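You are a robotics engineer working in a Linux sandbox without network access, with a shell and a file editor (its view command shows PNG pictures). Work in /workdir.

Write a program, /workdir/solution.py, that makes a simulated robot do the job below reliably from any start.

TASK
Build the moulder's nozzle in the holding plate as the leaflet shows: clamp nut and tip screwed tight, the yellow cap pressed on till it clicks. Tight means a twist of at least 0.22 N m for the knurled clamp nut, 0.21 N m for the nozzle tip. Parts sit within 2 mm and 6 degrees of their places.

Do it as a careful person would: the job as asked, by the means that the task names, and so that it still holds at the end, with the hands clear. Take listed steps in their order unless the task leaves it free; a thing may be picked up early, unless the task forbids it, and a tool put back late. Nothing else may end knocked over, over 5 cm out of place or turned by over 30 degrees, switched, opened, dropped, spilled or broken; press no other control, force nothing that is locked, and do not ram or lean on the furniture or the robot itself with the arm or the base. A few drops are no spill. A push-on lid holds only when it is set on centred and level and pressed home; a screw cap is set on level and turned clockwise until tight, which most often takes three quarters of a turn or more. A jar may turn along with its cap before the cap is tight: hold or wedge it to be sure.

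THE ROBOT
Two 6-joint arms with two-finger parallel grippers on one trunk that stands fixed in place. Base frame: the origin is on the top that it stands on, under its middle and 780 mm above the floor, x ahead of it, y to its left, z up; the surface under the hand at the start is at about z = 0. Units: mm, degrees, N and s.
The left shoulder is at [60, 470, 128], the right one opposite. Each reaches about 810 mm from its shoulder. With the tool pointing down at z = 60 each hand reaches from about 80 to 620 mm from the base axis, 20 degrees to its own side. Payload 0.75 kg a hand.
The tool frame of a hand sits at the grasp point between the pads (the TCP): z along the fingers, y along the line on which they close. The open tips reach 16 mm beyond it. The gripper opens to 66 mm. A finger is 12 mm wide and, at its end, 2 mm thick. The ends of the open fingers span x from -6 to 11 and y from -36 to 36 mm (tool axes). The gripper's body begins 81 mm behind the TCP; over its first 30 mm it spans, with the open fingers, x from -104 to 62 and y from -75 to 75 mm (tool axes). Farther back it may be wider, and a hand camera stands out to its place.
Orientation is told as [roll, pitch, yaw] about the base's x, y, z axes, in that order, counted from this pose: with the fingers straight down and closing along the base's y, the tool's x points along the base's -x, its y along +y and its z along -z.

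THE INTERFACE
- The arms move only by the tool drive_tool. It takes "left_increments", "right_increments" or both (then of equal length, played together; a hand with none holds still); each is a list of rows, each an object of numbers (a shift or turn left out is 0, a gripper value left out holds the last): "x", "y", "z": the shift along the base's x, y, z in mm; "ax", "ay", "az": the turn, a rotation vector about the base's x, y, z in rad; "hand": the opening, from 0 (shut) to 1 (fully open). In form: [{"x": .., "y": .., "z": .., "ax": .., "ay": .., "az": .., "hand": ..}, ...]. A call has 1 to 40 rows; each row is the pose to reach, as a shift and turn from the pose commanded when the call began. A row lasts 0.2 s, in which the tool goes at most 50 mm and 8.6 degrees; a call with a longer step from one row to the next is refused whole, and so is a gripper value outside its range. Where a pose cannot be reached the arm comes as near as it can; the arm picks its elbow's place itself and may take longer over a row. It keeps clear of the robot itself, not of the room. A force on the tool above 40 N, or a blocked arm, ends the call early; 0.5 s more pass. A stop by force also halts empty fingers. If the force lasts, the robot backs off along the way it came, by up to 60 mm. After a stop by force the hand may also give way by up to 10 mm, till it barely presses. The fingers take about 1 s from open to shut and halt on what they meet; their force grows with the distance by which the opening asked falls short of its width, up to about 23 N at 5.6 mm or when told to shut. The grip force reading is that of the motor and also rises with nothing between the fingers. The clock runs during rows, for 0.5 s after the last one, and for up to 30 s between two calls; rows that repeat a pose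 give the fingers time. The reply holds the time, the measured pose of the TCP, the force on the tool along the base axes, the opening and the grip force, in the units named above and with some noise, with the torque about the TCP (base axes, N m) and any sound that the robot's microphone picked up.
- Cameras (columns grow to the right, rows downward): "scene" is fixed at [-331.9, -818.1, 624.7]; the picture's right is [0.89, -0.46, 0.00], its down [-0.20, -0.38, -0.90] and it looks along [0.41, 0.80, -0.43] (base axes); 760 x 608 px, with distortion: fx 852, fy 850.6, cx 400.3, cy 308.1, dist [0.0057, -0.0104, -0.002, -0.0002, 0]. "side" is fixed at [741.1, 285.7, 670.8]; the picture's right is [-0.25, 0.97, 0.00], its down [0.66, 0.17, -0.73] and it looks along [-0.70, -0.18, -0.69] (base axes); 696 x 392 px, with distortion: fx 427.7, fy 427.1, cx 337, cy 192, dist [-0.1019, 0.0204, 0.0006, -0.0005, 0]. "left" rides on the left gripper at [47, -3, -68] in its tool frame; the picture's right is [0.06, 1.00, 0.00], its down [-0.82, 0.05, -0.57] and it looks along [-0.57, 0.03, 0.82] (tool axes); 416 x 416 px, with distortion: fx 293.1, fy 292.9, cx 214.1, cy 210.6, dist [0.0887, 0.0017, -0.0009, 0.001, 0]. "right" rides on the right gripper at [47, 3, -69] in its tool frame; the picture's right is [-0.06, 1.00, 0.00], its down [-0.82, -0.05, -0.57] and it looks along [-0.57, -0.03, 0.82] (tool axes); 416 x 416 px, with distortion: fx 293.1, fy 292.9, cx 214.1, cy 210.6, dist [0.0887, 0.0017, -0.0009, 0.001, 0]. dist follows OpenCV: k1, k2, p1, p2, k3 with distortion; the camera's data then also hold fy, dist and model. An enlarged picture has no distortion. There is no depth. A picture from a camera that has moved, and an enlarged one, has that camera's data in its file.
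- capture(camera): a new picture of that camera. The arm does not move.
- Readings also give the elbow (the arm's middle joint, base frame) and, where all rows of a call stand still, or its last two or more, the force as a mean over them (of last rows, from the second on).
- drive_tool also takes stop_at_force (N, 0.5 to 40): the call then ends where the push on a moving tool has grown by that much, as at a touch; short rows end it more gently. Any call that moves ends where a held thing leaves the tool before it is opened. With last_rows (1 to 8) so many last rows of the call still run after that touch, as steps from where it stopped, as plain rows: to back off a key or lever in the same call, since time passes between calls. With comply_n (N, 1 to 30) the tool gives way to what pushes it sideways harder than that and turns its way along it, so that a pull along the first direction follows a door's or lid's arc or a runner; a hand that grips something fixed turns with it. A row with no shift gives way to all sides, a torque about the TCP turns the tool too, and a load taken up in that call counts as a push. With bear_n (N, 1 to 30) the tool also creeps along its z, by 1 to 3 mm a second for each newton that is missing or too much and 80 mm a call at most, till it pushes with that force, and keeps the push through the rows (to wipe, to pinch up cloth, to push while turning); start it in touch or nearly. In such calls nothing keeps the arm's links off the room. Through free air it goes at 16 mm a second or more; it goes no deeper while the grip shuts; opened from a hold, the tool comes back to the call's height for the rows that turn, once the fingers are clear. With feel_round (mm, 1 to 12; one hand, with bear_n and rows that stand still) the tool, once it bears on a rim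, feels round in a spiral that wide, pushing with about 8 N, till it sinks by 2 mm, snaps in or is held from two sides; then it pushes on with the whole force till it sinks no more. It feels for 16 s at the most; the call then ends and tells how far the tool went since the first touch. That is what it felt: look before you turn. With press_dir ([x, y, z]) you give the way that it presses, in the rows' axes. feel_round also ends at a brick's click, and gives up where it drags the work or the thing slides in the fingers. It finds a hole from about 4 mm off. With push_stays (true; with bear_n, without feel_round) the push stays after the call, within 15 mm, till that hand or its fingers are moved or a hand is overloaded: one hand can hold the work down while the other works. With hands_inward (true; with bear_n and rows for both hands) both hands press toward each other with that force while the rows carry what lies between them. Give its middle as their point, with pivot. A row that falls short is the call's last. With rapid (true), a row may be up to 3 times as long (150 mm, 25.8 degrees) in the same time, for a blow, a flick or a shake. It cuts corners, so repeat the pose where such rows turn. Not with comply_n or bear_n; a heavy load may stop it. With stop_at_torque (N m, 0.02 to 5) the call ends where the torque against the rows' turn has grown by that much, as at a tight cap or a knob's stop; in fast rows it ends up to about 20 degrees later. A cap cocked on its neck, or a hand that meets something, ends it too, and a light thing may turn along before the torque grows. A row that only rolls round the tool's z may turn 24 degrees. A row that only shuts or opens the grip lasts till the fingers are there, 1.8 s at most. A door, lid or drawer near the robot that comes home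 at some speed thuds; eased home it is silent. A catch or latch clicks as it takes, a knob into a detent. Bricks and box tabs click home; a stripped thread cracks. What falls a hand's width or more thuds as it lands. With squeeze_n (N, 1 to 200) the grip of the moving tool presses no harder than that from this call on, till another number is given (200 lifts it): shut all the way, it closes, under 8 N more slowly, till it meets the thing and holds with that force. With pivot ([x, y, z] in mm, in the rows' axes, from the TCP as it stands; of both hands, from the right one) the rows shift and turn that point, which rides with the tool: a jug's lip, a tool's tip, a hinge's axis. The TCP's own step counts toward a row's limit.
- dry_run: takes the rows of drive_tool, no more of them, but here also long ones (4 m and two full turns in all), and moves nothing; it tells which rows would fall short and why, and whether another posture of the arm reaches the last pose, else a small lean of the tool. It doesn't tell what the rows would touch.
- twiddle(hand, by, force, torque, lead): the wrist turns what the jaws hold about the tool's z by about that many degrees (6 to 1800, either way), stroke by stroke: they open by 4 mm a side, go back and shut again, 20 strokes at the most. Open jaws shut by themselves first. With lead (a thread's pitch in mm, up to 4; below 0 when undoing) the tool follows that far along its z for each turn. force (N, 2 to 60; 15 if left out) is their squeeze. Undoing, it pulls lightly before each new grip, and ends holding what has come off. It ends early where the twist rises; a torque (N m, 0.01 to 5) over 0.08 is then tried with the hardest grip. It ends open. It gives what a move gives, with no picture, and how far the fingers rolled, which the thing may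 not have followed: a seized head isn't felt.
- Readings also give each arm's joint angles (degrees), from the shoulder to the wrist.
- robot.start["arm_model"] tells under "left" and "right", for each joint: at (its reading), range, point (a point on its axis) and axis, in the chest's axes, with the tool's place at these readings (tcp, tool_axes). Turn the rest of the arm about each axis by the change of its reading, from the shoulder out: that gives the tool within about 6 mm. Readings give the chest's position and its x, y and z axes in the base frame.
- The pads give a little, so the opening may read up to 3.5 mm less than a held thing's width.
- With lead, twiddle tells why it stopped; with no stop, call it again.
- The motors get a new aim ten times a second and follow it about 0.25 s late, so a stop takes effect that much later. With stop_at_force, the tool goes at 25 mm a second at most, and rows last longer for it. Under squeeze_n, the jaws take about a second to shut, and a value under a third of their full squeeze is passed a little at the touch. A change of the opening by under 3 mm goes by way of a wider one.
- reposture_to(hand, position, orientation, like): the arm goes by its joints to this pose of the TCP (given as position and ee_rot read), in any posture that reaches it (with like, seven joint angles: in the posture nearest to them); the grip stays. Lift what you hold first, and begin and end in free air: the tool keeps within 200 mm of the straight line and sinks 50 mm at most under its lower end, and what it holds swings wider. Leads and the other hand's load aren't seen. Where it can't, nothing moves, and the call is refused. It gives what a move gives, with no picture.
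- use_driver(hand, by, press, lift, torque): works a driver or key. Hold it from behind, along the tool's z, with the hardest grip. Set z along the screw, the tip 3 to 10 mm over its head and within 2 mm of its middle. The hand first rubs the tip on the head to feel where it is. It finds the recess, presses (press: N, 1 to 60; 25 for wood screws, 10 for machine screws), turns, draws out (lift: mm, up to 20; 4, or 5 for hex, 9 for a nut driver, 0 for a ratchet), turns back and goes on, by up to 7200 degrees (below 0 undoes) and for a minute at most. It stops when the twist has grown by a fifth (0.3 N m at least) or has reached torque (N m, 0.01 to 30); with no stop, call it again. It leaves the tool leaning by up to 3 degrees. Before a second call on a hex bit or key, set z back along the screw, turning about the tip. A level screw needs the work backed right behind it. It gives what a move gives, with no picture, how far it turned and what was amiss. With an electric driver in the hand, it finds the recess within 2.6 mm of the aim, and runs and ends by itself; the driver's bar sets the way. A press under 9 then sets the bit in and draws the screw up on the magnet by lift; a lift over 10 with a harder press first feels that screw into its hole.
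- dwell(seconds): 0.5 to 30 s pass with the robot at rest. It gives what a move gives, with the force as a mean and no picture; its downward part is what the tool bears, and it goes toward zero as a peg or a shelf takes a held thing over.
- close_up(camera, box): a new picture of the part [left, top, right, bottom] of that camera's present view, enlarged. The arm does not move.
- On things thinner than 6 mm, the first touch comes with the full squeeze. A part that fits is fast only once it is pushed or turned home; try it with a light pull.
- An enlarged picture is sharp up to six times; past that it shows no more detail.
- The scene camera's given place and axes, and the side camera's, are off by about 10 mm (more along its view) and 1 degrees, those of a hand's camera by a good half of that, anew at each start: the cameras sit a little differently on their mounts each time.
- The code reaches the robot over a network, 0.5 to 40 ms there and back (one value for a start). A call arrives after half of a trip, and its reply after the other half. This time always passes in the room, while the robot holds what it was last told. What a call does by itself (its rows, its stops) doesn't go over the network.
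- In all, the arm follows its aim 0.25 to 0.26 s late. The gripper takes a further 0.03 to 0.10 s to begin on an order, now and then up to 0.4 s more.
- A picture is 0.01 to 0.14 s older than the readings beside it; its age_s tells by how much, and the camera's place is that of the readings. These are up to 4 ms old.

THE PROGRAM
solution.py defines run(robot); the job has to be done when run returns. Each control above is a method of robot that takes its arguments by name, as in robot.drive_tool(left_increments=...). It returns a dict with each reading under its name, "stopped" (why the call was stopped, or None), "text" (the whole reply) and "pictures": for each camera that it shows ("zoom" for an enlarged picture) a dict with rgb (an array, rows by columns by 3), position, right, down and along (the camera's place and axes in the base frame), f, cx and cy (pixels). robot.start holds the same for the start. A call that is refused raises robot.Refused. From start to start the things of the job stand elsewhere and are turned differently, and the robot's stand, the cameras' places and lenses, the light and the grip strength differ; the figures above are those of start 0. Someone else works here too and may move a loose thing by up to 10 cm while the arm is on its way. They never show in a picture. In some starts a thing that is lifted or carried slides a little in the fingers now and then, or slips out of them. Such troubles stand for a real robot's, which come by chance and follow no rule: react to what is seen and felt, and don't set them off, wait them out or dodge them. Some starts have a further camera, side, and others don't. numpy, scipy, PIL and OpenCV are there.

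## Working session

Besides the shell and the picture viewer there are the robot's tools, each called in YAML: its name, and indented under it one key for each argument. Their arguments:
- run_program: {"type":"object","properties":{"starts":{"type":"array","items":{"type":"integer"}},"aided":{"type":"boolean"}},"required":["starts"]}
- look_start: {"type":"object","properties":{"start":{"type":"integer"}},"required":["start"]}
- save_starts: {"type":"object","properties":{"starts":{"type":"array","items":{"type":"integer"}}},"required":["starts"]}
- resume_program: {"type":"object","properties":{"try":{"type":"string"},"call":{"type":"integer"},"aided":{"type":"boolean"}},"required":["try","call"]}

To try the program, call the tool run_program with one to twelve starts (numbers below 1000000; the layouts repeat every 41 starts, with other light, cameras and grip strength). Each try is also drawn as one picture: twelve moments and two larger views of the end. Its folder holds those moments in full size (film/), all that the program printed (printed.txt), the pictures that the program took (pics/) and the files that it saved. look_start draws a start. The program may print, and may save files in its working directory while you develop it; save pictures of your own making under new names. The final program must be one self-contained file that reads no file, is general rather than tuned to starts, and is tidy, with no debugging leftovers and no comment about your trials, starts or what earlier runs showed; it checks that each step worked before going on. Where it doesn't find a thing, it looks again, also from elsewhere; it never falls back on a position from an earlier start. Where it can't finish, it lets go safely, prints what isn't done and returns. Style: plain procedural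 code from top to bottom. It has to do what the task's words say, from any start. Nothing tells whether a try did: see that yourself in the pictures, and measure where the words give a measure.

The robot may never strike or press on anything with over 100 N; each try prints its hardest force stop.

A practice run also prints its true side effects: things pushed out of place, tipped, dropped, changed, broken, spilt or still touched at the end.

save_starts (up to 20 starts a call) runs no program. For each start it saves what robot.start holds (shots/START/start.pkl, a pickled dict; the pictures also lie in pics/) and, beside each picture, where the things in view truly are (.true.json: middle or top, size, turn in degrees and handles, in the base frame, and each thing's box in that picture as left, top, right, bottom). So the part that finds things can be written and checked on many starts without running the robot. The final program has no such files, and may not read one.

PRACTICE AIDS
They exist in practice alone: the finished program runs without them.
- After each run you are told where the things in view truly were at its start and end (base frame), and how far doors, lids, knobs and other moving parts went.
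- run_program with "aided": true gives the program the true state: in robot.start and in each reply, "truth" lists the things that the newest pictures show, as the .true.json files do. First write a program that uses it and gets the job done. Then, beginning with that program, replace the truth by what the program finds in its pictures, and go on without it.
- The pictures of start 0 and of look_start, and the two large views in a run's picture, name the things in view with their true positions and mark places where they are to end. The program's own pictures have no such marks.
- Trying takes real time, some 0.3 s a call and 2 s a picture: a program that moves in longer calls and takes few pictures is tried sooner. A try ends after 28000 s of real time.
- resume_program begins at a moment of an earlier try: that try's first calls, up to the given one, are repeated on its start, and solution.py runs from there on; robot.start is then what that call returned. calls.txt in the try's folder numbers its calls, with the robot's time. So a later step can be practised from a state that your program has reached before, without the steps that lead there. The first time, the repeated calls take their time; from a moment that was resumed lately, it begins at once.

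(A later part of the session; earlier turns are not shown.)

View /workdir/dev/a.png

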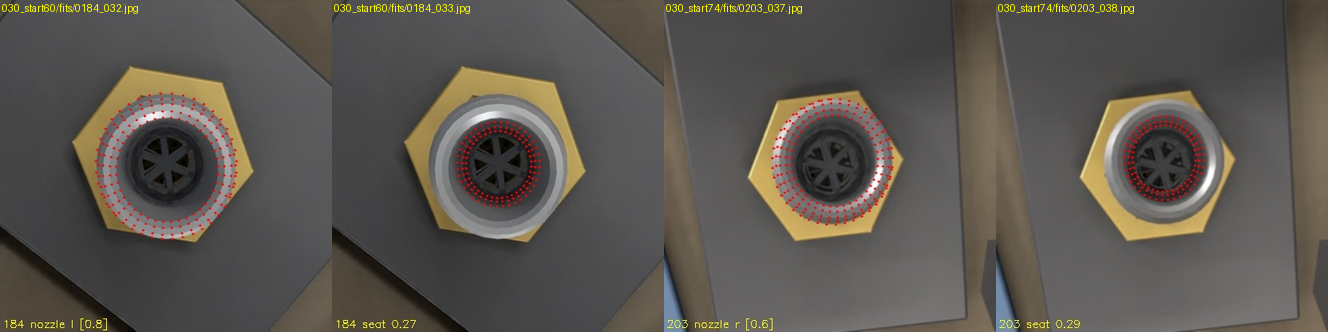

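```bash
cd /workdir; wc -l src/*; cat src/70_handling*
```

```text
  327 src/10_arm.py
  165 src/15_shapes.py
   66 src/20_pictures.py
  104 src/25_fitting.py
  110 src/30_calibration.py
  172 src/40_finding.py
   89 src/50_moving.py
  141 src/55_looking.py
  138 src/60_planning.py
  291 src/70_handling.py
  281 src/80_fastening.py
 1884 total
# ---------------------------------------------------------------- handling the parts


def load_pose(arm):
    return chain(tool_pose(arm), arm.holds.pose)


def on_nozzle(job, point):
    return length((point - job.nozzle[0])[:2]) < 25


def clicked(job):
    return "snap" in job.heard or "click" in job.heard


def see_load(job, arm):
    """Settle from a picture how the load sits in the fingers; it may have slid or swung about the pads."""
    kind = arm.holds.kind
    view = close_view(job, arm, to_world(load_pose(arm), kind.middle), kind.size + 12)
    least = 0.42
    for k, angle in enumerate(np.array([0, 0, 10, -10, 22, -22, 36, -36, 52, -52, 70, -70]) * DEG):
        pose = chain(view.tool, chain((PAD - turn(Y * angle) @ PAD, turn(Y * angle)), arm.holds.pose))
        if k:
            pose, _ = fit(kind, pose, [view], (4, 1.5, 4, 4, 7, 12), view.tool[1], tolerance=0.5, rounds=8)
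        pose, share = fit(kind, pose, [view], (1.5, 1, 1.5, 2, 4, 6), view.tool[1], tolerance=0.12)
        if k == 0 or share > best[0] + 0.03:
            best = share, pose
        if best[0] > least - 0.01 * k:
            break
    DBG(view, [new_thing(kind, best[1])], f"load {best[0]:.2f} k{k}", chain(inverse(view.tool), best[1])[0] - arm.holds.pose[0], turn_between(arm.holds.pose[1], chain(inverse(view.tool), best[1])[1]) / DEG, arm.opening)
    if best[0] < 0.2:
        raise Setback("it can't be made out in the fingers")
    seen = new_thing(kind, best[1])
    if kind.name in TERMINALS:
        find_terminal(seen, [view])
        DBG(view, [seen], "terminal", turn_between(best[1][1], seen.pose[1])[2] / DEG)
    arm.holds.pose = chain(inverse(view.tool), seen.pose)


def pick_up(job, thing, grip):
    arm, kind, back = grip.arm, thing.kind, -grip.pose[1][:, 2]
    set_fingers(job, arm, grip.opening)
    reach(job, arm, shifted(grip.pose, APPROACH * back))
    view = close_view(job, arm, middle_of(thing), kind.size + 14)
    expected = chain(grip.pose, grip.load.pose)
    spread = (2.5, 2.5, 0.5, 0, 0, 4 * (kind.period > 0)) if tilt(expected) < DEG else (1.5, 1.5, 0.7, 0.7, 0.7, 1)
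    pose, share = fit(kind, expected, [view], spread, others=standing(job, thing))
    farther = fit(kind, pose, [view], (0.8, 0.8, 4, 0, 0, 0), swing(Z, pose[0] - view.pose[0]), standing(job, thing))
    if farther[1] > share + 0.05:
        pose, share = farther
    DBG(view, [new_thing(kind, pose)], f"pick {share:.2f}", pose[0] - expected[0], others=standing(job, thing))
    thing.pose, hand = pose, chain(pose, inverse(grip.load.pose))
    if share < max(0.4 - 0.04 * job.setbacks, 0.28):
        forget(job, thing)
        raise Lost("it isn't where it was seen")
    if kind.name in TERMINALS and find_terminal(thing, [view], standing(job, thing)) and abs(thing.pose[1][:, 1] @ hand[1][:, 1]) > 0.8:
        raise Setback("its terminal is in a finger's way")
    glide(job, arm, hand, 6)
    settle(job, arm, hand, 12 * back, (1.3, 1.5), tries=4)
    DBG("grip miss", to_local(hand, tool_pose(arm)[0]))
    if length(tool_pose(arm)[0] - hand[0]) < 4:
        set_fingers(job, arm, 0, squeeze_n=200)
    if not -5 < arm.opening - grip_width(kind) < 3:
        DBG("opening", arm.opening)
        job.failed_grips.append(hand)
        set_fingers(job, arm, grip.opening)
        glide(job, arm, shifted(hand, APPROACH * back))
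        raise Setback("the fingers didn't get hold of it")
    place, axes = chain(inverse(tool_pose(arm)), thing.pose)
    centred = place * [1, 0, 1], swing(axes[:, 2], axes[:, 2] * [1, 0, 1]) @ axes
    arm.holds = new_thing(kind, (place, axes) if by_its_ends(grip.load) else centred)
    forget(job, thing)
    glide(job, arm, shifted(hand, 30 * (pose[1][:, 2] if on_nozzle(job, pose[0]) else unit(back + Z))), 8)
    see_load(job, arm)


def let_go(job, arm):
    """Open the fingers. Returns the thing as it was left."""
    thing = new_thing(arm.holds.kind, load_pose(arm))
    job.last_seen, arm.holds = middle_of(thing), None
    set_fingers(job, arm, grip_width(thing.kind) + 14)
    return thing


def set_down(job, arm):
    way = way_to_set_down(job, arm, arm.holds)
    if not way:
        raise Setback("there is no place to set it down")
    DBG("set down", way.pose[0], tilt(way.pose) / DEG)
    reach(job, arm, shifted(way.hand, HOVER * Z))
    see_load(job, arm)
    hand = chain(way.pose, inverse(arm.holds.pose))
    glide(job, arm, shifted(hand, 8 * Z), 5)
    glide(job, arm, hand, 2.5, touching=True)
    press_down(job, arm, 2)
    job.loose.append(let_go(job, arm))
    job.loose[-1].share = 1.0
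    back_off(job, arm, shifted(hand, -APPROACH * hand[1][:, 2]))


def move_nozzle(job, move):
    job.nozzle = chain(move, job.nozzle)
    for part in job.built:
        part.pose = chain(move, part.pose)


def follow_plate(job, views, *spans):
    """Correct the nozzle's place and turn from views of the holding plate, which may have moved by about so many mm."""
    plate = job.built[0]
    pose, share = max((fit(PLATE, plate.pose, views, (span, span, 0.7, 0, 0, 2 + span / 2), others=job.built[1:], tolerance=0.3)
                       for span in spans), key=lambda entry: entry[1])
    DBG("plate", share, pose[0] - plate.pose[0], turn_between(plate.pose[1], pose[1])[2] / DEG)
    if share > 0.4:
        move_nozzle(job, chain(pose, inverse(plate.pose)))


def sight_nozzle(job, views, point, *hiding):
    """Correct the nozzle's place from views of its parts near a point. Tells whether they show it there."""
    marks = [part for part in job.built if part.kind.radius > 10 and gaps([part], point[None])[0] < 38]
    shift = 0 * Z
    for scatter, tolerance, count in (2.6, 0.9, 1500), (1.2, 0.4, 700), (0.5, 0.2, 400), (0.25, 0.15, 300):
        shifts = np.r_[[0 * Z, shift], shift + CHANCE.normal(0, scatter, (count, 3))]
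        shares = np.array([edge_shares(HOOPS.get(part.kind.name, part.kind), part.pose[0] + shifts,
                                       np.array([part.pose[1]] * len(shifts)), views, [*standing(job, part), *hiding], tolerance)
                           for part in marks])
        best = np.argmax(shares.sum(0) - 0.005 * (job.nozzle[0][2] + shifts[:, 2] - POCKET_FLOOR) ** 2)
        shift = shifts[best]
    found = shares[:, best].max() > 0.3
    move_nozzle(job, (shift * found, np.eye(3)))
    DBG(views[-1], marks, f"nozzle {views[0].arm.side[0]} {shares[:, best].round(1)}", shift, job.nozzle[0][2] - 20, others=[*standing(job), *hiding])
    return found


def find_plate(job):
    """Make sure that the empty holding plate is where it was seen, or else find it anew."""
    for _ in range(4):
        if not job.built:
            plate = locate(job, PLATE)
            forget(job, plate)
            job.built.append(plate)
            job.nozzle = plate.pose[0] + POCKET_FLOOR * Z, plate.pose[1] @ turn(Z * np.pi * (plate.pose[1][0, 1] < 0))
        point = seat_pose(job, 8)[0]
        arm = look_at(job, point, Z, 150, job.fixed + job.loose)
        if not arm or sight_nozzle(job, [close_view(job, arm, point, 40)], point):
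            return
        search_near(job, job.built.pop().pose[0])
    raise Stuck("the holding plate can't be found")


def mount(job, arm, step, way):
    """Lead the load down the nozzle's axis until it is well on, and let it go."""
    def hand(depth):
        return chain(seat_pose(job, step.mouth - depth, way.spin), inverse(load.pose))

    load = arm.holds
    reach(job, arm, hand(-HOVER))
    for _ in range(3):
        see_load(job, arm)
        point = seat_pose(job, step.mouth - 12)[0]
        view = close_view(job, arm, point, 40)
        if in_frame(view, project(view, point)) and not sight_nozzle(job, [view], point, new_thing(load.kind, load_pose(arm))):
            for view in look_around(job, [job.nozzle[0]] * 2):
                follow_plate(job, [view], 4, 12, 35)
            raise Setback("the nozzle isn't where it was")
        if strain(arm, hand(-HOVER / 2), hand(way.depth)) > 1:
            raise Setback("it has turned too far in the fingers")
        width, poised = arm.opening, hand(-6.5 if load.kind is BODY else -4)
        follow(job, [(arm, straight_way(arm, tool_pose(arm), hand(-14), 4) + straight_way(arm, hand(-14), poised, 4))])
        settle(job, arm, poised, 10 * Z, point=load.pose[0], tries=5)
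        DBG("settled", load_pose(arm)[0] - seat_pose(job, step.mouth)[0], tilt(load_pose(arm)) / DEG)
        glide(job, arm, hand(way.depth), 3 if way.depth < 30 else 5, touching=True)
        DBG("down", way.depth, load_pose(arm)[0] - seat_pose(job, step.mouth)[0], tilt(load_pose(arm)) / DEG)
        if way.depth < 30:
            press_down(job, arm, 3)
        depth = (seat_pose(job, step.mouth)[0] - load_pose(arm)[0])[2]
        DBG("depth", depth, arm.opening - width, job.heard)
        well_on = step.lead_in < depth < step.mouth - step.seat + 7
        for force in (10, 16, 22):
            if load.kind is CAP and well_on and not clicked(job):
                press_down(job, arm, force, 10)
                DBG("pressed", force, job.heard, (seat_pose(job, step.mouth)[0] - load_pose(arm)[0])[2])
        if well_on or arm.opening < width - 3:
            let_go(job, arm)
        back_off(job, arm, hand(-HOVER))
        if not arm.holds:
            return
    raise Setback("it doesn't go on")


def height_of(job, part):
    return part.pose[0][2] - job.nozzle[0][2]


def spin_of(job, part):
    return turn_between(job.nozzle[1], part.pose[1])[2]


def seen_seated(job, part, view):
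    """Whether a view shows a part at its place on the nozzle, and no higher; if so, its spin is taken from the view."""
    kind, inside = part.kind, part.kind.name in INSIDE
    spins = np.arange(0, 60, 12) * DEG if kind is TIP else [0, 0]
    spread = 0.7, 0.7, 1 if inside else 2.2, 0.5, 0.5, 5 * (kind.period > 0)
    seen = new_thing(kind, max((fit(kind, (part.pose[0], part.pose[1] @ turn(Z * spin)), [view], spread, others=standing(job),
                                    crowd=200, rounds=10) for spin in spins), key=lambda entry: entry[1])[0])
    off = seen.pose[0] - part.pose[0]
    DBG(view, [seen], f"seat {likeness(job, seen, [view], 0.2):.2f}", off, spin_of(job, seen) / DEG, others=standing(job))
    if likeness(job, seen, [view], 0.2) < (0.2 if inside else 0.26) or length(off[:2]) > 2.5 or off[2] > (5 if inside else 2.8):
        return False
    part.pose = part.pose[0], seat_pose(job, 0, spin_of(job, seen))[1]
    return True


def is_seated(job, kind, seat):
    """Look whether a part sits on the nozzle at its height, and if so count it as built."""
    inside = kind.name in INSIDE
    point = seat_pose(job, seat + kind.height * (1.0 if inside else 0.4))[0]
    for angle in (1.0, -1.0, 3.0):
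        part = new_thing(kind, seat_pose(job, seat))
        side = Z if inside else Z + turn(Z * angle) @ job.nozzle[1][:, 1]
        job.loose.append(part)
        arm = look_at(job, point, side, 225 - seat if inside else 110 + 1.3 * kind.size, job.built[:2] * inside + job.fixed, 6.0)
        forget(job, part)
        if arm:
            view = close_view(job, arm, point, kind.size + 20)
            sight_nozzle(job, [view], seat_pose(job, 128 if inside else seat)[0], part)
            part.pose = seat_pose(job, seat)
            if seen_seated(job, part, view):
                job.built.append(part)
                return True
    return False


def look_for_caught(job, step):
    """Look for a part that has caught on the nozzle or sits askew, and count it as loose."""
    thing = new_thing(step.kind, seat_pose(job, step.mouth - 5))
    job.loose.append(thing)
    views = close_views(job, thing, [Z + 0.8 * Y, Z - 0.8 * Y], 35)
    forget(job, thing)
    if not views:
        return
    options = [new_thing(step.kind, seat_pose(job, height)) for height in np.arange(step.mouth, step.seat - 1, -9)[:6]]
    for option in options:
        option.pose, _ = fit(step.kind, option.pose, views, (4, 4, 3, 6, 6, 0), others=standing(job), tolerance=0.5, rounds=6)
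        option.share = make_out(job, option, views, 0.25)
    best = max(options, key=lambda option: option.share)
    DBG(views[0], [best], f"caught {best.share:.2f}", best.pose[0] - job.nozzle[0], tilt(best.pose) / DEG)
    if best.share > LIKELY:
        best.share = 1.0
        job.loose.append(best)


def fit_part(job, step):
    """Fetch a part and put it on the nozzle, by way of standing it up where it can't go on as it is held."""
    job.setbacks = 0
    for _ in range(14):
        arm = next((arm for arm in job.arms if arm.holds), None)
        try:
            if not arm:
                if step.kind is BODY:
                    find_plate(job)
                job.wanted = locate(job, step.kind)
                job.last_seen, grip = middle_of(job.wanted), choose_grip(job, job.wanted, step)
                DBG("WANT", step.kind.name, job.wanted.pose[0], tilt(job.wanted.pose) / DEG, job.wanted.share)
                if not grip:
                    raise Setback("no hand can get at it")
                DBG("grip", grip.arm.side, "lean", 180 - tilt(grip.load.pose) / DEG, grip.load.pose[1][0, 2], "room", grip.room, grip.cost, grip.way.cost)
                arm = grip.arm
                pick_up(job, job.wanted, grip)
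            way = way_to_mount(job, arm, arm.holds, step) if job.setbacks % 3 < 2 else None
            if not way:
                set_down(job, arm)
                job.setbacks += job.setbacks % 3 == 2
                continue
            mount(job, arm, step, way)
        except Setback as setback:
            job.setbacks += 1
            print(f"{step.kind.name}: {setback}")
            DBG("SETBACK", setback)
            if isinstance(setback, Lost) and not on_nozzle(job, job.last_seen):
                search_near(job, job.last_seen)
        if arm and not arm.holds and on_nozzle(job, job.last_seen):
            if is_seated(job, step.kind, step.seat):
                return
            if step.kind is CAP and clicked(job):
                job.built.append(new_thing(CAP, seat_pose(job, step.seat)))
                return
            job.setbacks += 1
            look_for_caught(job, step)
    raise Stuck(f"the {step.kind.name} can't be put in its place")
```

```bash
cd /workdir; cat src/80_fastening*; cat src/15_shapes*
```

```text
# ---------------------------------------------------------------- screwing, lining up and pressing

THREAD_PITCH, THREAD_LENGTH = 1.5, 6.0
STROKE = 240 * DEG
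TIGHT = 0.42  # N m as read, which includes the wrist's friction


def hand_on_axis(job, height, yaw):
    """The pose of an upright hand on the nozzle's axis, its fingertips at a height above the body's foot."""
    return seat_pose(job, height + FINGER_REACH)[0], hand_axes(yaw)


def come_down(job, arm, height, yaw, opening):
    """Open a hand, centre it over the nozzle by two views from opposite sides, and lower its fingertips to a height."""
    place, axes = over_nozzle(job, arm, hand_on_axis(job, height, yaw))
    aside = -np.sign(readings_for(arm, (place, axes))[5]) * 150 * DEG
    point = seat_pose(job, 116)[0]
    set_fingers(job, arm, opening)
    reach(job, arm, (place, axes @ turn(Z * aside)))
    views = [close_view(job, arm, point, 40)]
    roll(job, arm, -aside, rapid=True)
    roll(job, arm, 0)
    sight_nozzle(job, views + [close_view(job, arm, point, 40)], point)
    glide(job, arm, hand_on_axis(job, height, yaw), 6)
    settle(job, arm, hand_on_axis(job, height, yaw), 10 * Z, (1.0, 1.8), tries=4)
    DBG("came down", tool_pose(arm)[0] - hand_on_axis(job, height, yaw)[0])


def over_nozzle(job, arm, pose):
    """The pose raised until the fingers are clear of the rings, or as far as the arm reaches."""
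    lifts = np.linspace(max(25, job.nozzle[0][2] + 150 - pose[0][2]), 0, 12)
    return shifted(pose, Z * next((lift for lift in lifts if joint_room(arm, shifted(pose, lift * Z)) > 0), 0))


def nearest_arm(job):
    return min(job.arms, key=lambda arm: length(arm.shoulder - job.nozzle[0]))


def screw_down(job, step):
    """Run the last part down its thread, stroke by stroke, and tighten it. Tells whether it got tight."""
    arm, part = nearest_arm(job), job.built[-1]
    flats = heading(part.pose[1][:, 1]) + evenly(6)
    yaw = min(flats, key=lambda yaw: abs(readings_for(arm, hand_on_axis(job, step.seat, yaw))[5] + 130 * DEG))
    opening, sunk, tips = grip_width(part.kind) + 20, step.seat - height_of(job, part), step.seat + 2.0
    come_down(job, arm, tips - 0.6 * sunk, yaw, opening)
    for _ in range(12):
        set_fingers(job, arm, 0, lean=0.7, squeeze_n=10)
        DBG("stroke", arm.opening, tool_pose(arm)[0] - hand_on_axis(job, step.seat - sunk, yaw)[0])
        start = arm.aim[5]
        free = roll(job, arm, STROKE, THREAD_PITCH * STROKE / (2 * np.pi), stop_at_torque=0.13) and arm.twist < 0.16
        held = arm.opening > grip_width(part.kind) - 4
        sunk = min(THREAD_LENGTH, sunk + THREAD_PITCH * (arm.q[5] - start) / (2 * np.pi))
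        DBG(" rolled", free, (arm.q[5] - start) / DEG, arm.twist, arm.opening, tool_pose(arm)[0] - hand_on_axis(job, step.seat - sunk, yaw)[0])
        tight = held and not free and tighten(job, arm)
        part.pose = seat_pose(job, step.seat - sunk)[0], turn(Z * (start - arm.q[5])) @ part.pose[1]
        set_fingers(job, arm, opening, lean=1.0, squeeze_n=200)
        if tight:
            break
        too_low = (hand_on_axis(job, step.seat - THREAD_LENGTH, 0)[0] - tool_pose(arm)[0])[2]
        DBG(" low", too_low)
        if too_low > 1:
            glide(job, arm, shifted(tool_pose(arm), (too_low + 3) * Z), 4)
        if not held:
            tips = max(tips - 1.5, step.seat - 2.5)
        roll(job, arm, -np.floor((arm.aim[5] + 160 * DEG) / (60 * DEG)) * 60 * DEG, rapid=True)
        pose = hand_on_axis(job, tips - 0.6 * sunk, heading(-tool_pose(arm)[1][:, 0]))
        settle(job, arm, pose, 10 * Z, (1.5, 2.0), tries=4)
    back_off(job, arm, over_nozzle(job, arm, tool_pose(arm)))
    return tight


def tighten(job, arm):
    """Turn on in small steps with the hardest grip. Tells whether the twist rose far enough."""
    set_fingers(job, arm, 0, squeeze_n=200)
    twists = [0.0]
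    while min(twists[-2:]) < TIGHT and arm.aim[5] < JOINT_HIGH[5] and max(twists[-4:]) > 0.02 * min(len(twists) - 3, 8):
        roll(job, arm, (3 if twists[-1] < TIGHT else 1) * DEG)
        twists.append(arm.twist)
    DBG(" twists", twists)
    roll(job, arm, arm.q[5] - arm.aim[5])
    return min(twists[-2:]) >= TIGHT


def screw_tight(job, step):
    """Screw the last part down until it is tight; one whose thread doesn't take is set on anew."""
    for attempt in range(4):
        tight = screw_down(job, step)
        part = job.built.pop()
        turned_enough = height_of(job, part) < step.seat - 0.8 * THREAD_LENGTH
        down = is_seated(job, step.kind, step.seat - THREAD_LENGTH)
        if not down and not tight and (turned_enough or attempt):
            look_for_caught(job, step)
            fit_part(job, step)
        elif not down:
            job.built.append(part)
        if tight and (down or turned_enough):
            return
    raise Stuck(f"the {step.kind.name} doesn't screw tight")


def slacken(job, step):
    """Undo the clamp nut by a third of a turn."""
    arm, opening = nearest_arm(job), FULL_OPENING
    yaw = min(evenly(12), key=lambda yaw: abs(readings_for(arm, hand_on_axis(job, step.seat, yaw))[5] - 60 * DEG))
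    come_down(job, arm, step.seat - THREAD_LENGTH + 4.5, yaw, opening)
    set_fingers(job, arm, 0, squeeze_n=200)
    roll(job, arm, -120 * DEG)
    set_fingers(job, arm, opening)
    back_off(job, arm, over_nozzle(job, arm, tool_pose(arm)))


def rings_of(job):
    return [part for part in job.built if part.kind.name in TERMINALS]


def terminal_spins(job):
    """Look at the rings' terminals, from more sides if need be. Tells the spin of each."""
    unseen = rings_of(job)
    for angle in (0, 0.7, 2.1, -2.1):
        point = np.mean([middle_of(part) for part in unseen], 0)
        arm = look_at(job, point, Z + turn(Z * angle) @ job.nozzle[1][:, 1], 140, job.fixed)
        if arm:
            views = [close_view(job, arm, point, 50)]
            follow_plate(job, views, 2)
            sight_nozzle(job, views, point)
            unseen = [part for part in unseen if not find_terminal(part, views, standing(job, part))]
            DBG(views[0], rings_of(job), "spins", np.array([spin_of(job, part) for part in rings_of(job)]) / DEG, len(unseen), others=job.built)
        if not unseen:
            break
    return np.array([spin_of(job, part) for part in rings_of(job)])


def push_terminal(job, part, angle):
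    """Turn a ring by an angle: the fingers stand loosely around it, and one of them pushes its terminal along."""
    def lag(hand, finger):
        """By how much a hand has yet to turn until a finger touches the terminal where it stood."""
        back = np.array([part.pose[0][2] + high + FINGER_REACH - hand[0][2]])
        edge = to_local(part.pose, to_world(hand, finger_points(opening, back, -0.6)[finger, 2 * ((way > 0) != finger)]))
        return wrap(np.pi / 2 - heading(edge) - way * np.arcsin(half_width / length(edge[:2])))

    opening, way = 49.0, np.sign(angle)
    (_, _, low), (half_width, _, high) = part.kind.pieces[1].box
    height = height_of(job, part) + max(low - 1, high - 8)
    options = []
    for arm, finger in product(job.arms, (0, 1)):
        yaws = lag(hand_on_axis(job, height, 0), finger) + np.linspace(-way * 22 * DEG, angle + way * 12 * DEG, 12)
        cost = strain(arm, *(hand_on_axis(job, height, yaw) for yaw in yaws)) + 0.3 * ((way > 0) == finger)
        options.append((cost + length(arm.shoulder - job.nozzle[0]) / 500, arm, finger, yaws[0]))
    _, arm, finger, yaw = min(options, key=lambda option: option[0])
    come_down(job, arm, height, yaw, opening + 14)
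    set_fingers(job, arm, opening, lean=0.7)
    for short in np.array([7, 2.5, 0, 0]) * DEG:
        rest = way * (angle + lag(tool_pose(arm), finger)) - short
        DBG("push rest", rest / DEG, finger, way, arm.twist, tool_pose(arm)[0] - hand_on_axis(job, height, yaw)[0])
        if rest > 0.5 * DEG and abs(arm.twist) < 0.25:
            roll(job, arm, -way * rest)
    roll(job, arm, way * 15 * DEG)
    set_fingers(job, arm, opening + 14)
    back_off(job, arm, over_nozzle(job, arm, tool_pose(arm)))


def line_up(job, unmoved):
    """Turn the loose rings until their terminals are in line. So many of the lowest have turned only with the body."""
    for attempt in range(9):
        before = np.array([spin_of(job, part) for part in rings_of(job)])
        spins = terminal_spins(job)
        if unmoved:
            job.body_spin = np.clip(job.body_spin + np.median((spins - before)[:unmoved]), -POCKET_PLAY, POCKET_PLAY)
        misses = job.body_spin + IN_LINE - spins
        astray = np.flatnonzero(abs(misses) > (2.8 + 0.1 * attempt) * DEG)
        DBG("body spin", job.body_spin / DEG)
        if not len(astray):
            return
        unmoved = astray[0]
        push_terminal(job, rings_of(job)[unmoved], np.clip(misses[unmoved], -120 * DEG, 120 * DEG))


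def clamp_rings(job, step):
    """Screw the clamp nut tight with the terminals along the plate's short axis. They are turned only while it is slack."""
    for attempt in range(4):
        if attempt:
            slacken(job, step)
            line_up(job, 2)
        screw_tight(job, step)
        job.body_spin = -POCKET_PLAY
        if abs(terminal_spins(job) - job.body_spin / 3).max() < 4.1 * DEG:
            return
    print("The terminals aren't quite in line.")


def press_cap(job):
    """Press on the cap with the shut fingertips until it clicks."""
    top = to_world(job.built[-1].pose, Z * CAP.height)
    options = []
    for arm, yaw, lean in product(job.arms, evenly(12), np.arange(-30, 31, 10) * DEG):
        axes = hand_axes(yaw, lean)
        pose = top + 5 * Z - axes @ [PAD[0], 0, FINGER_REACH], axes
        options.append((strain(arm, pose, shifted(pose, HOVER * Z)) + 2 * abs(lean) + 0.02 * effort(arm.q, readings_for(arm, pose)), arm, pose))
    _, arm, pose = min(options, key=lambda option: option[0])
    for force in (12, 18, 24, 30):
        set_fingers(job, arm, 0)
        reach(job, arm, shifted(pose, HOVER * Z))
        glide(job, arm, pose, 5)
        settle(job, arm, pose, 10 * Z, (1.0, 2.5), tries=4)
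        press_down(job, arm, force, 16)
        DBG("pressed", force, job.heard, tool_pose(arm)[0] - pose[0])
        back_off(job, arm, shifted(pose, HOVER * Z))
        if clicked(job):
            return
    raise Stuck("the cap doesn't click")


# ---------------------------------------------------------------- the job


def get_ready(job):
    """Calibrate the arms, and find the bench and the things on it."""
    views = []
    for _ in range(3):
        views = views[-20:] + survey(job)
        if calibrate(job, views) and find_bench(job, views):
            break
        for arm in job.arms:
            arm.errors = np.zeros(6)
    else:
        raise Stuck("the bench can't be made out")
    views += look_around(job, to_world(job.mats.pose, grid((245,), (-290, -240, -190, -130), (20,))))
    take_stock(job, views)
    DBG(*[f"\n   {t.kind.name} {t.share:.2f} {middle_of(t).round()} {tilt(t.pose) / DEG:.0f}" for t in job.loose + job.doubtful if t.share < .3 or tilt(t.pose) > .1], len(job.loose))


def build(job, step):
    job.heard = ""
    fit_part(job, step)
    if step.kind.name in TERMINALS:
        line_up(job, len(rings_of(job)) - 1)
    if step.kind is NUT:
        clamp_rings(job, step)
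    if step.kind is TIP:
        screw_tight(job, step)
    if step.kind is CAP and not clicked(job):
        press_cap(job)


def withdraw(job):
    """Put down what is still held, and take both hands away from the work."""
    for arm in job.arms:
        try:
            if arm.holds:
                set_down(job, arm)
            if job.built and not park(job, arm):
                back_off(job, arm, shifted(tool_pose(arm), 50 * Z))
        except (Setback, job.robot.Refused) as trouble:
            print(f"the {arm.side} hand isn't clear: {trouble}")


def new_job(robot):
    job = SimpleNamespace(robot=robot, arms=[new_arm(robot.start, side) for side in ("left", "right")], heard="",
                          fixed=[], built=[], loose=[], doubtful=[], unknown=[], wanted=None, last_seen=None,
                          setbacks=0, failed_grips=[], body_spin=0.0)
    take_readings(job, robot.start)
    for arm in job.arms:
        arm.aim = arm.q
    return job


def run(robot):
    job, steps = new_job(robot), list(STEPS)
    try:
        get_ready(job)
        while steps:
            DBG(job, steps[0].kind.name)
            build(job, steps[0])
            steps.pop(0)
        print("The nozzle is built.")
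    except (Setback, Stuck, robot.Refused) as trouble:
        print(f"Stopped: {trouble}. Not done: " + ", ".join(step.kind.name for step in steps))
        DBG(traceback.format_exc())
    withdraw(job)


# ---------------------------------------------------------------- the parts, drawn from the foot up


def turned(outer, inner=(), hexagon=False):
    """A round or hexagonal piece; outer and inner list (width, height) pairs. A hexagon has a corner along y."""
    outer, inner = (np.array(profile, float).reshape(-1, 2) * [0.5, 1] for profile in (outer, inner))
    return SimpleNamespace(outer=outer, inner=inner, hexagon=hexagon, box=None)


def block(low, high):
    return SimpleNamespace(box=np.array([low, high], float))


def depth_in(pieces, points):
    """About how far points lie inside the pieces; negative outside."""
    x, y, z = np.moveaxis(points, -1, 0)
    deepest = np.full(z.shape, -1e3)
    for piece in pieces:
        if piece.box is not None:
            depth = np.minimum(points - piece.box[0], piece.box[1] - points).min(-1)
        else:
            r = np.maximum(abs(x), abs(x) / 2 + abs(y) * 0.866) if piece.hexagon else np.hypot(x, y)
            radii, heights = piece.outer.T
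            depth = np.minimum(np.interp(z, heights, radii) - r, np.minimum(z - heights[0], heights[-1] - z))
            if len(piece.inner):
                depth = np.minimum(depth, r - np.interp(z, *piece.inner.T[::-1], left=-99))
        deepest = np.maximum(deepest, depth)
    return deepest


def along(a, b, spacing=2.0):
    """Rows of a point and the direction there, along a straight edge."""
    count = int(np.clip(length(b - a) / spacing, 1, 30))
    return np.c_[a + np.outer((np.arange(count) + 0.5) / count, b - a), np.tile(unit(b - a), (count, 1))]


def around(radius, height, angles):
    return np.c_[radius * np.cos(angles), radius * np.sin(angles), np.full(len(angles), height)]


def evenly(count):
    return np.arange(count) * 2 * np.pi / count


def sharp_edges(piece):
    if piece.box is not None:
        corners = np.array(list(product(*piece.box.T)))
        return [along(a, b) for a, b in combinations(corners, 2) if np.count_nonzero(a - b) == 1]
    edges = []
    for profile in piece.outer, piece.inner:
        if piece.hexagon:
            rims = [around(r / 0.866, z, evenly(6) + np.pi / 2) for r, z in profile]
            edges += [along(a, b) for rim in rims for a, b in zip(rim, np.roll(rim, 1, 0))]
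            edges += [along(a, b) for low, high in zip(rims, rims[1:]) for a, b in zip(low, high)]
        else:
            edges += [np.c_[around(r, z, evenly(40)), around(1, 0, evenly(40) + np.pi / 2)] for r, z in profile if r]
    return edges


def outline(kind, eye):
    """The edges of a kind of thing, with the flanks that its round pieces show to an eye in its own frame."""
    edges = [kind.edges]
    for piece in kind.pieces:
        if piece.box is None and not piece.hexagon:
            for (r0, z0), (r1, z1) in zip(piece.outer, piece.outer[1:]):
                cosine = (r0 + (r1 - r0) * (eye[2] - z0) / max(z1 - z0, 0.1)) / (length(eye[:2]) + 1e-6)
                if z1 - z0 > 3 and abs(cosine) < 1:
                    angles = heading(eye) + np.arccos(cosine) * np.array([-1, 1])
                    edges += [along(a, b, 1.5) for a, b in zip(around(r0, z0, angles), around(r1, z1, angles))]
    return np.concatenate(edges)


def new_kind(name, colour, *pieces, period=0, grips=()):
    """A kind of thing, with points on its edges, just under its skin and just outside it.

    period is the turn about its axis, in degrees, after which it looks the same; 0 for round things.
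    grips are the heights at which it may be gripped, the best first."""
    kind = SimpleNamespace(name=name, colour=colour, pieces=pieces, period=period * DEG, grips=grips)
    for piece in pieces:
        piece.edges = np.concatenate(sharp_edges(piece))
    kind.edges = np.concatenate([piece.edges for piece in pieces])
    low, high = kind.edges[:, :3].min(0), kind.edges[:, :3].max(0)
    kind.height, kind.radius, kind.middle = high[2], high[0], Z * high[2] / 2
    kind.size = length(kind.edges[:, :3] - kind.middle).max()
    points = CHANCE.uniform(low - 8, high + 8, (20000, 3))
    kind.core = points[depth_in(pieces[:1] if colour != "steel" else pieces, points) > 0.8][:90]
    kind.halo = points[abs(depth_in(pieces, points) + 5) < 2][:90]
    return kind


def new_thing(kind, pose):
    return SimpleNamespace(kind=kind, pose=pose, share=0.0)


def middle_of(thing):
    return to_world(thing.pose, thing.kind.middle)


def turned_to(thing, axes):
    """The thing's pose with other axes and the same middle."""
    return middle_of(thing) - axes @ thing.kind.middle, axes


def upended(thing):
    return turned_to(thing, thing.pose[1] @ DOWN)


def lowest(kind, pose):
    return to_world(pose, kind.edges[:, :3])[:, 2].min()


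def gaps(things, points):
    """About how far points are from the nearest of the things, up to 75 mm; negative inside."""
    nearest = np.full(points.shape[:-1], 75.0)
    squares = np.einsum("...i,...i", points, points)
    for thing in things:
        middle = middle_of(thing)
        near = squares - points @ (2 * middle) < (thing.kind.size + 75) ** 2 - middle @ middle
        if near.any():
            nearest[near] = np.minimum(nearest[near], -depth_in(thing.kind.pieces, to_local(thing.pose, points[near])))
    return nearest


def ring(width, height, bore, bevel=1.0):
    return turned([(width, 0), (width, height)], [(bore, bevel), (bore, height - bevel), (bore + 2 * bevel, height)])


PLATE = new_kind("holding plate", "brass", turned([(52.5, 20), (52.5, 32)], [(33.2, 20), (33.2, 30.5), (36.2, 32)], True),
                 block((-70, -55, 0), (70, 55, 20)), period=180)
BODY = new_kind("nozzle body", "steel",
                turned([(28, 18), (28, 96), (27, 96), (27, 110), (23, 110), (23, 127.2), (21.4, 128)],
                       [(17.2, 40), (17.2, 127), (19.1, 128)]),
                turned([(32, 0), (32, 18)], hexagon=True), period=60, grips=(104, 84, 60))
FILTER = new_kind("melt filter", "brass", turned([(13.8, 0), (16, 1.1), (16, 14.9), (13.8, 16)]), grips=(12.5,))
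ELEMENT = new_kind("mixing element", "steel",
                   turned([(14, 0), (16, 1), (16, 17), (14, 18)], [(12.6, 0.1), (0, 0.2), (0, 17.8), (12.6, 17.9)]), grips=(14,))
INSULATOR = new_kind("insulating ring", "white", ring(42, 9, 29), grips=(6.5,))
BAND = new_kind("heater band", "brass", ring(40, 20, 29), block((-8, 19, 3), (8, 29, 17)), period=360, grips=(12,))
SENSOR = new_kind("sensor ring", "green", ring(38, 9, 29), block((-2.8, 18, 2.5), (2.8, 30, 6.5)), period=360, grips=(6.5,))
NUT = new_kind("knurled clamp nut", "black", turned([(45.8, 0), (45.8, 11), (43.8, 12)], [(27, 1), (27, 11), (29, 12)]),
               grips=(7,))
SEAL = new_kind("copper sealing ring", "copper", ring(30, 8, 23.8, 0.8), grips=(6,))
TIP = new_kind("nozzle tip", "steel", turned([(32, 0), (32, 16)], hexagon=True),
               turned([(30, 16), (19, 26), (12, 26), (12, 34), (8, 36)], [(3, 35.9)]), period=60, grips=(8,))
CAP = new_kind("tip cap", "yellow",
               turned([(18, 0), (18, 12), (17.6, 13.8), (15.2, 15)], [(14.6, 0), (12.6, 1), (12.6, 11), (0, 11.1)]), grips=(8,))
MATS = new_kind("mats", "blue", block((0, -284, 0), (218, -100.5, 8)), block((0, 96.5, 0), (218, 284, 8)))
FURNITURE = new_kind("furniture", "", block((243, -196, 0), (284, -148, 4)), block((251, -184, 0), (277, -158, 80)),
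                     block((259, -215, 70), (350, -125, 95)), block((265, -215, 95), (350, -125, 172)),
                     block((26, -700, 0), (300, -302, 35)), block((297, -560, 0), (500, -215, 12)),
                     block((336, -560, 0), (500, -205, 178)), block((108, 300, 0), (272, 560, 64)),
                     block((285, 297, 0), (500, 600, 30)))
LEAFLET = new_kind("leaflet", "", block((0, -110, 0), (6, 297, 308)), block((0, -90, 0), (60, 297, 308)))
TRUNK = new_kind("trunk", "", turned([(104, 0), (104, 47)]), block((-40, -39, 47), (40, 39, 75)), turned([(64, 75), (64, 105)]))
MAST = new_kind("mast", "", turned([(56, 0), (56, 600)]))
ARM_BASE = new_kind("arm's base", "", turned([(224, 0), (224, 20), (160, 22), (160, 180)]))
UNKNOWN = new_kind("room for unknown things", "", block((30, -330, -400), (400, 400, 120)))
KINDS = [PLATE, BAND, SENSOR, INSULATOR, SEAL, CAP, FILTER, TIP, BODY, NUT, ELEMENT]
ONE_WAY_UP = BODY.name, TIP.name, CAP.name
INSIDE = FILTER.name, ELEMENT.name
HOOPS = {kind.name: new_kind("hoop", kind.colour, kind.pieces[0]) for kind in (BAND, SENSOR)}
TERMINALS = {BAND.name: new_thing(new_kind("terminal", "white", BAND.pieces[1]), (0 * Z, np.eye(3))),
             SENSOR.name: new_thing(new_kind("pin", "steel", turned([(6, 0), (6, 13)])), (17 * Y + 4.5 * Z, swing(Z, Y)))}
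```

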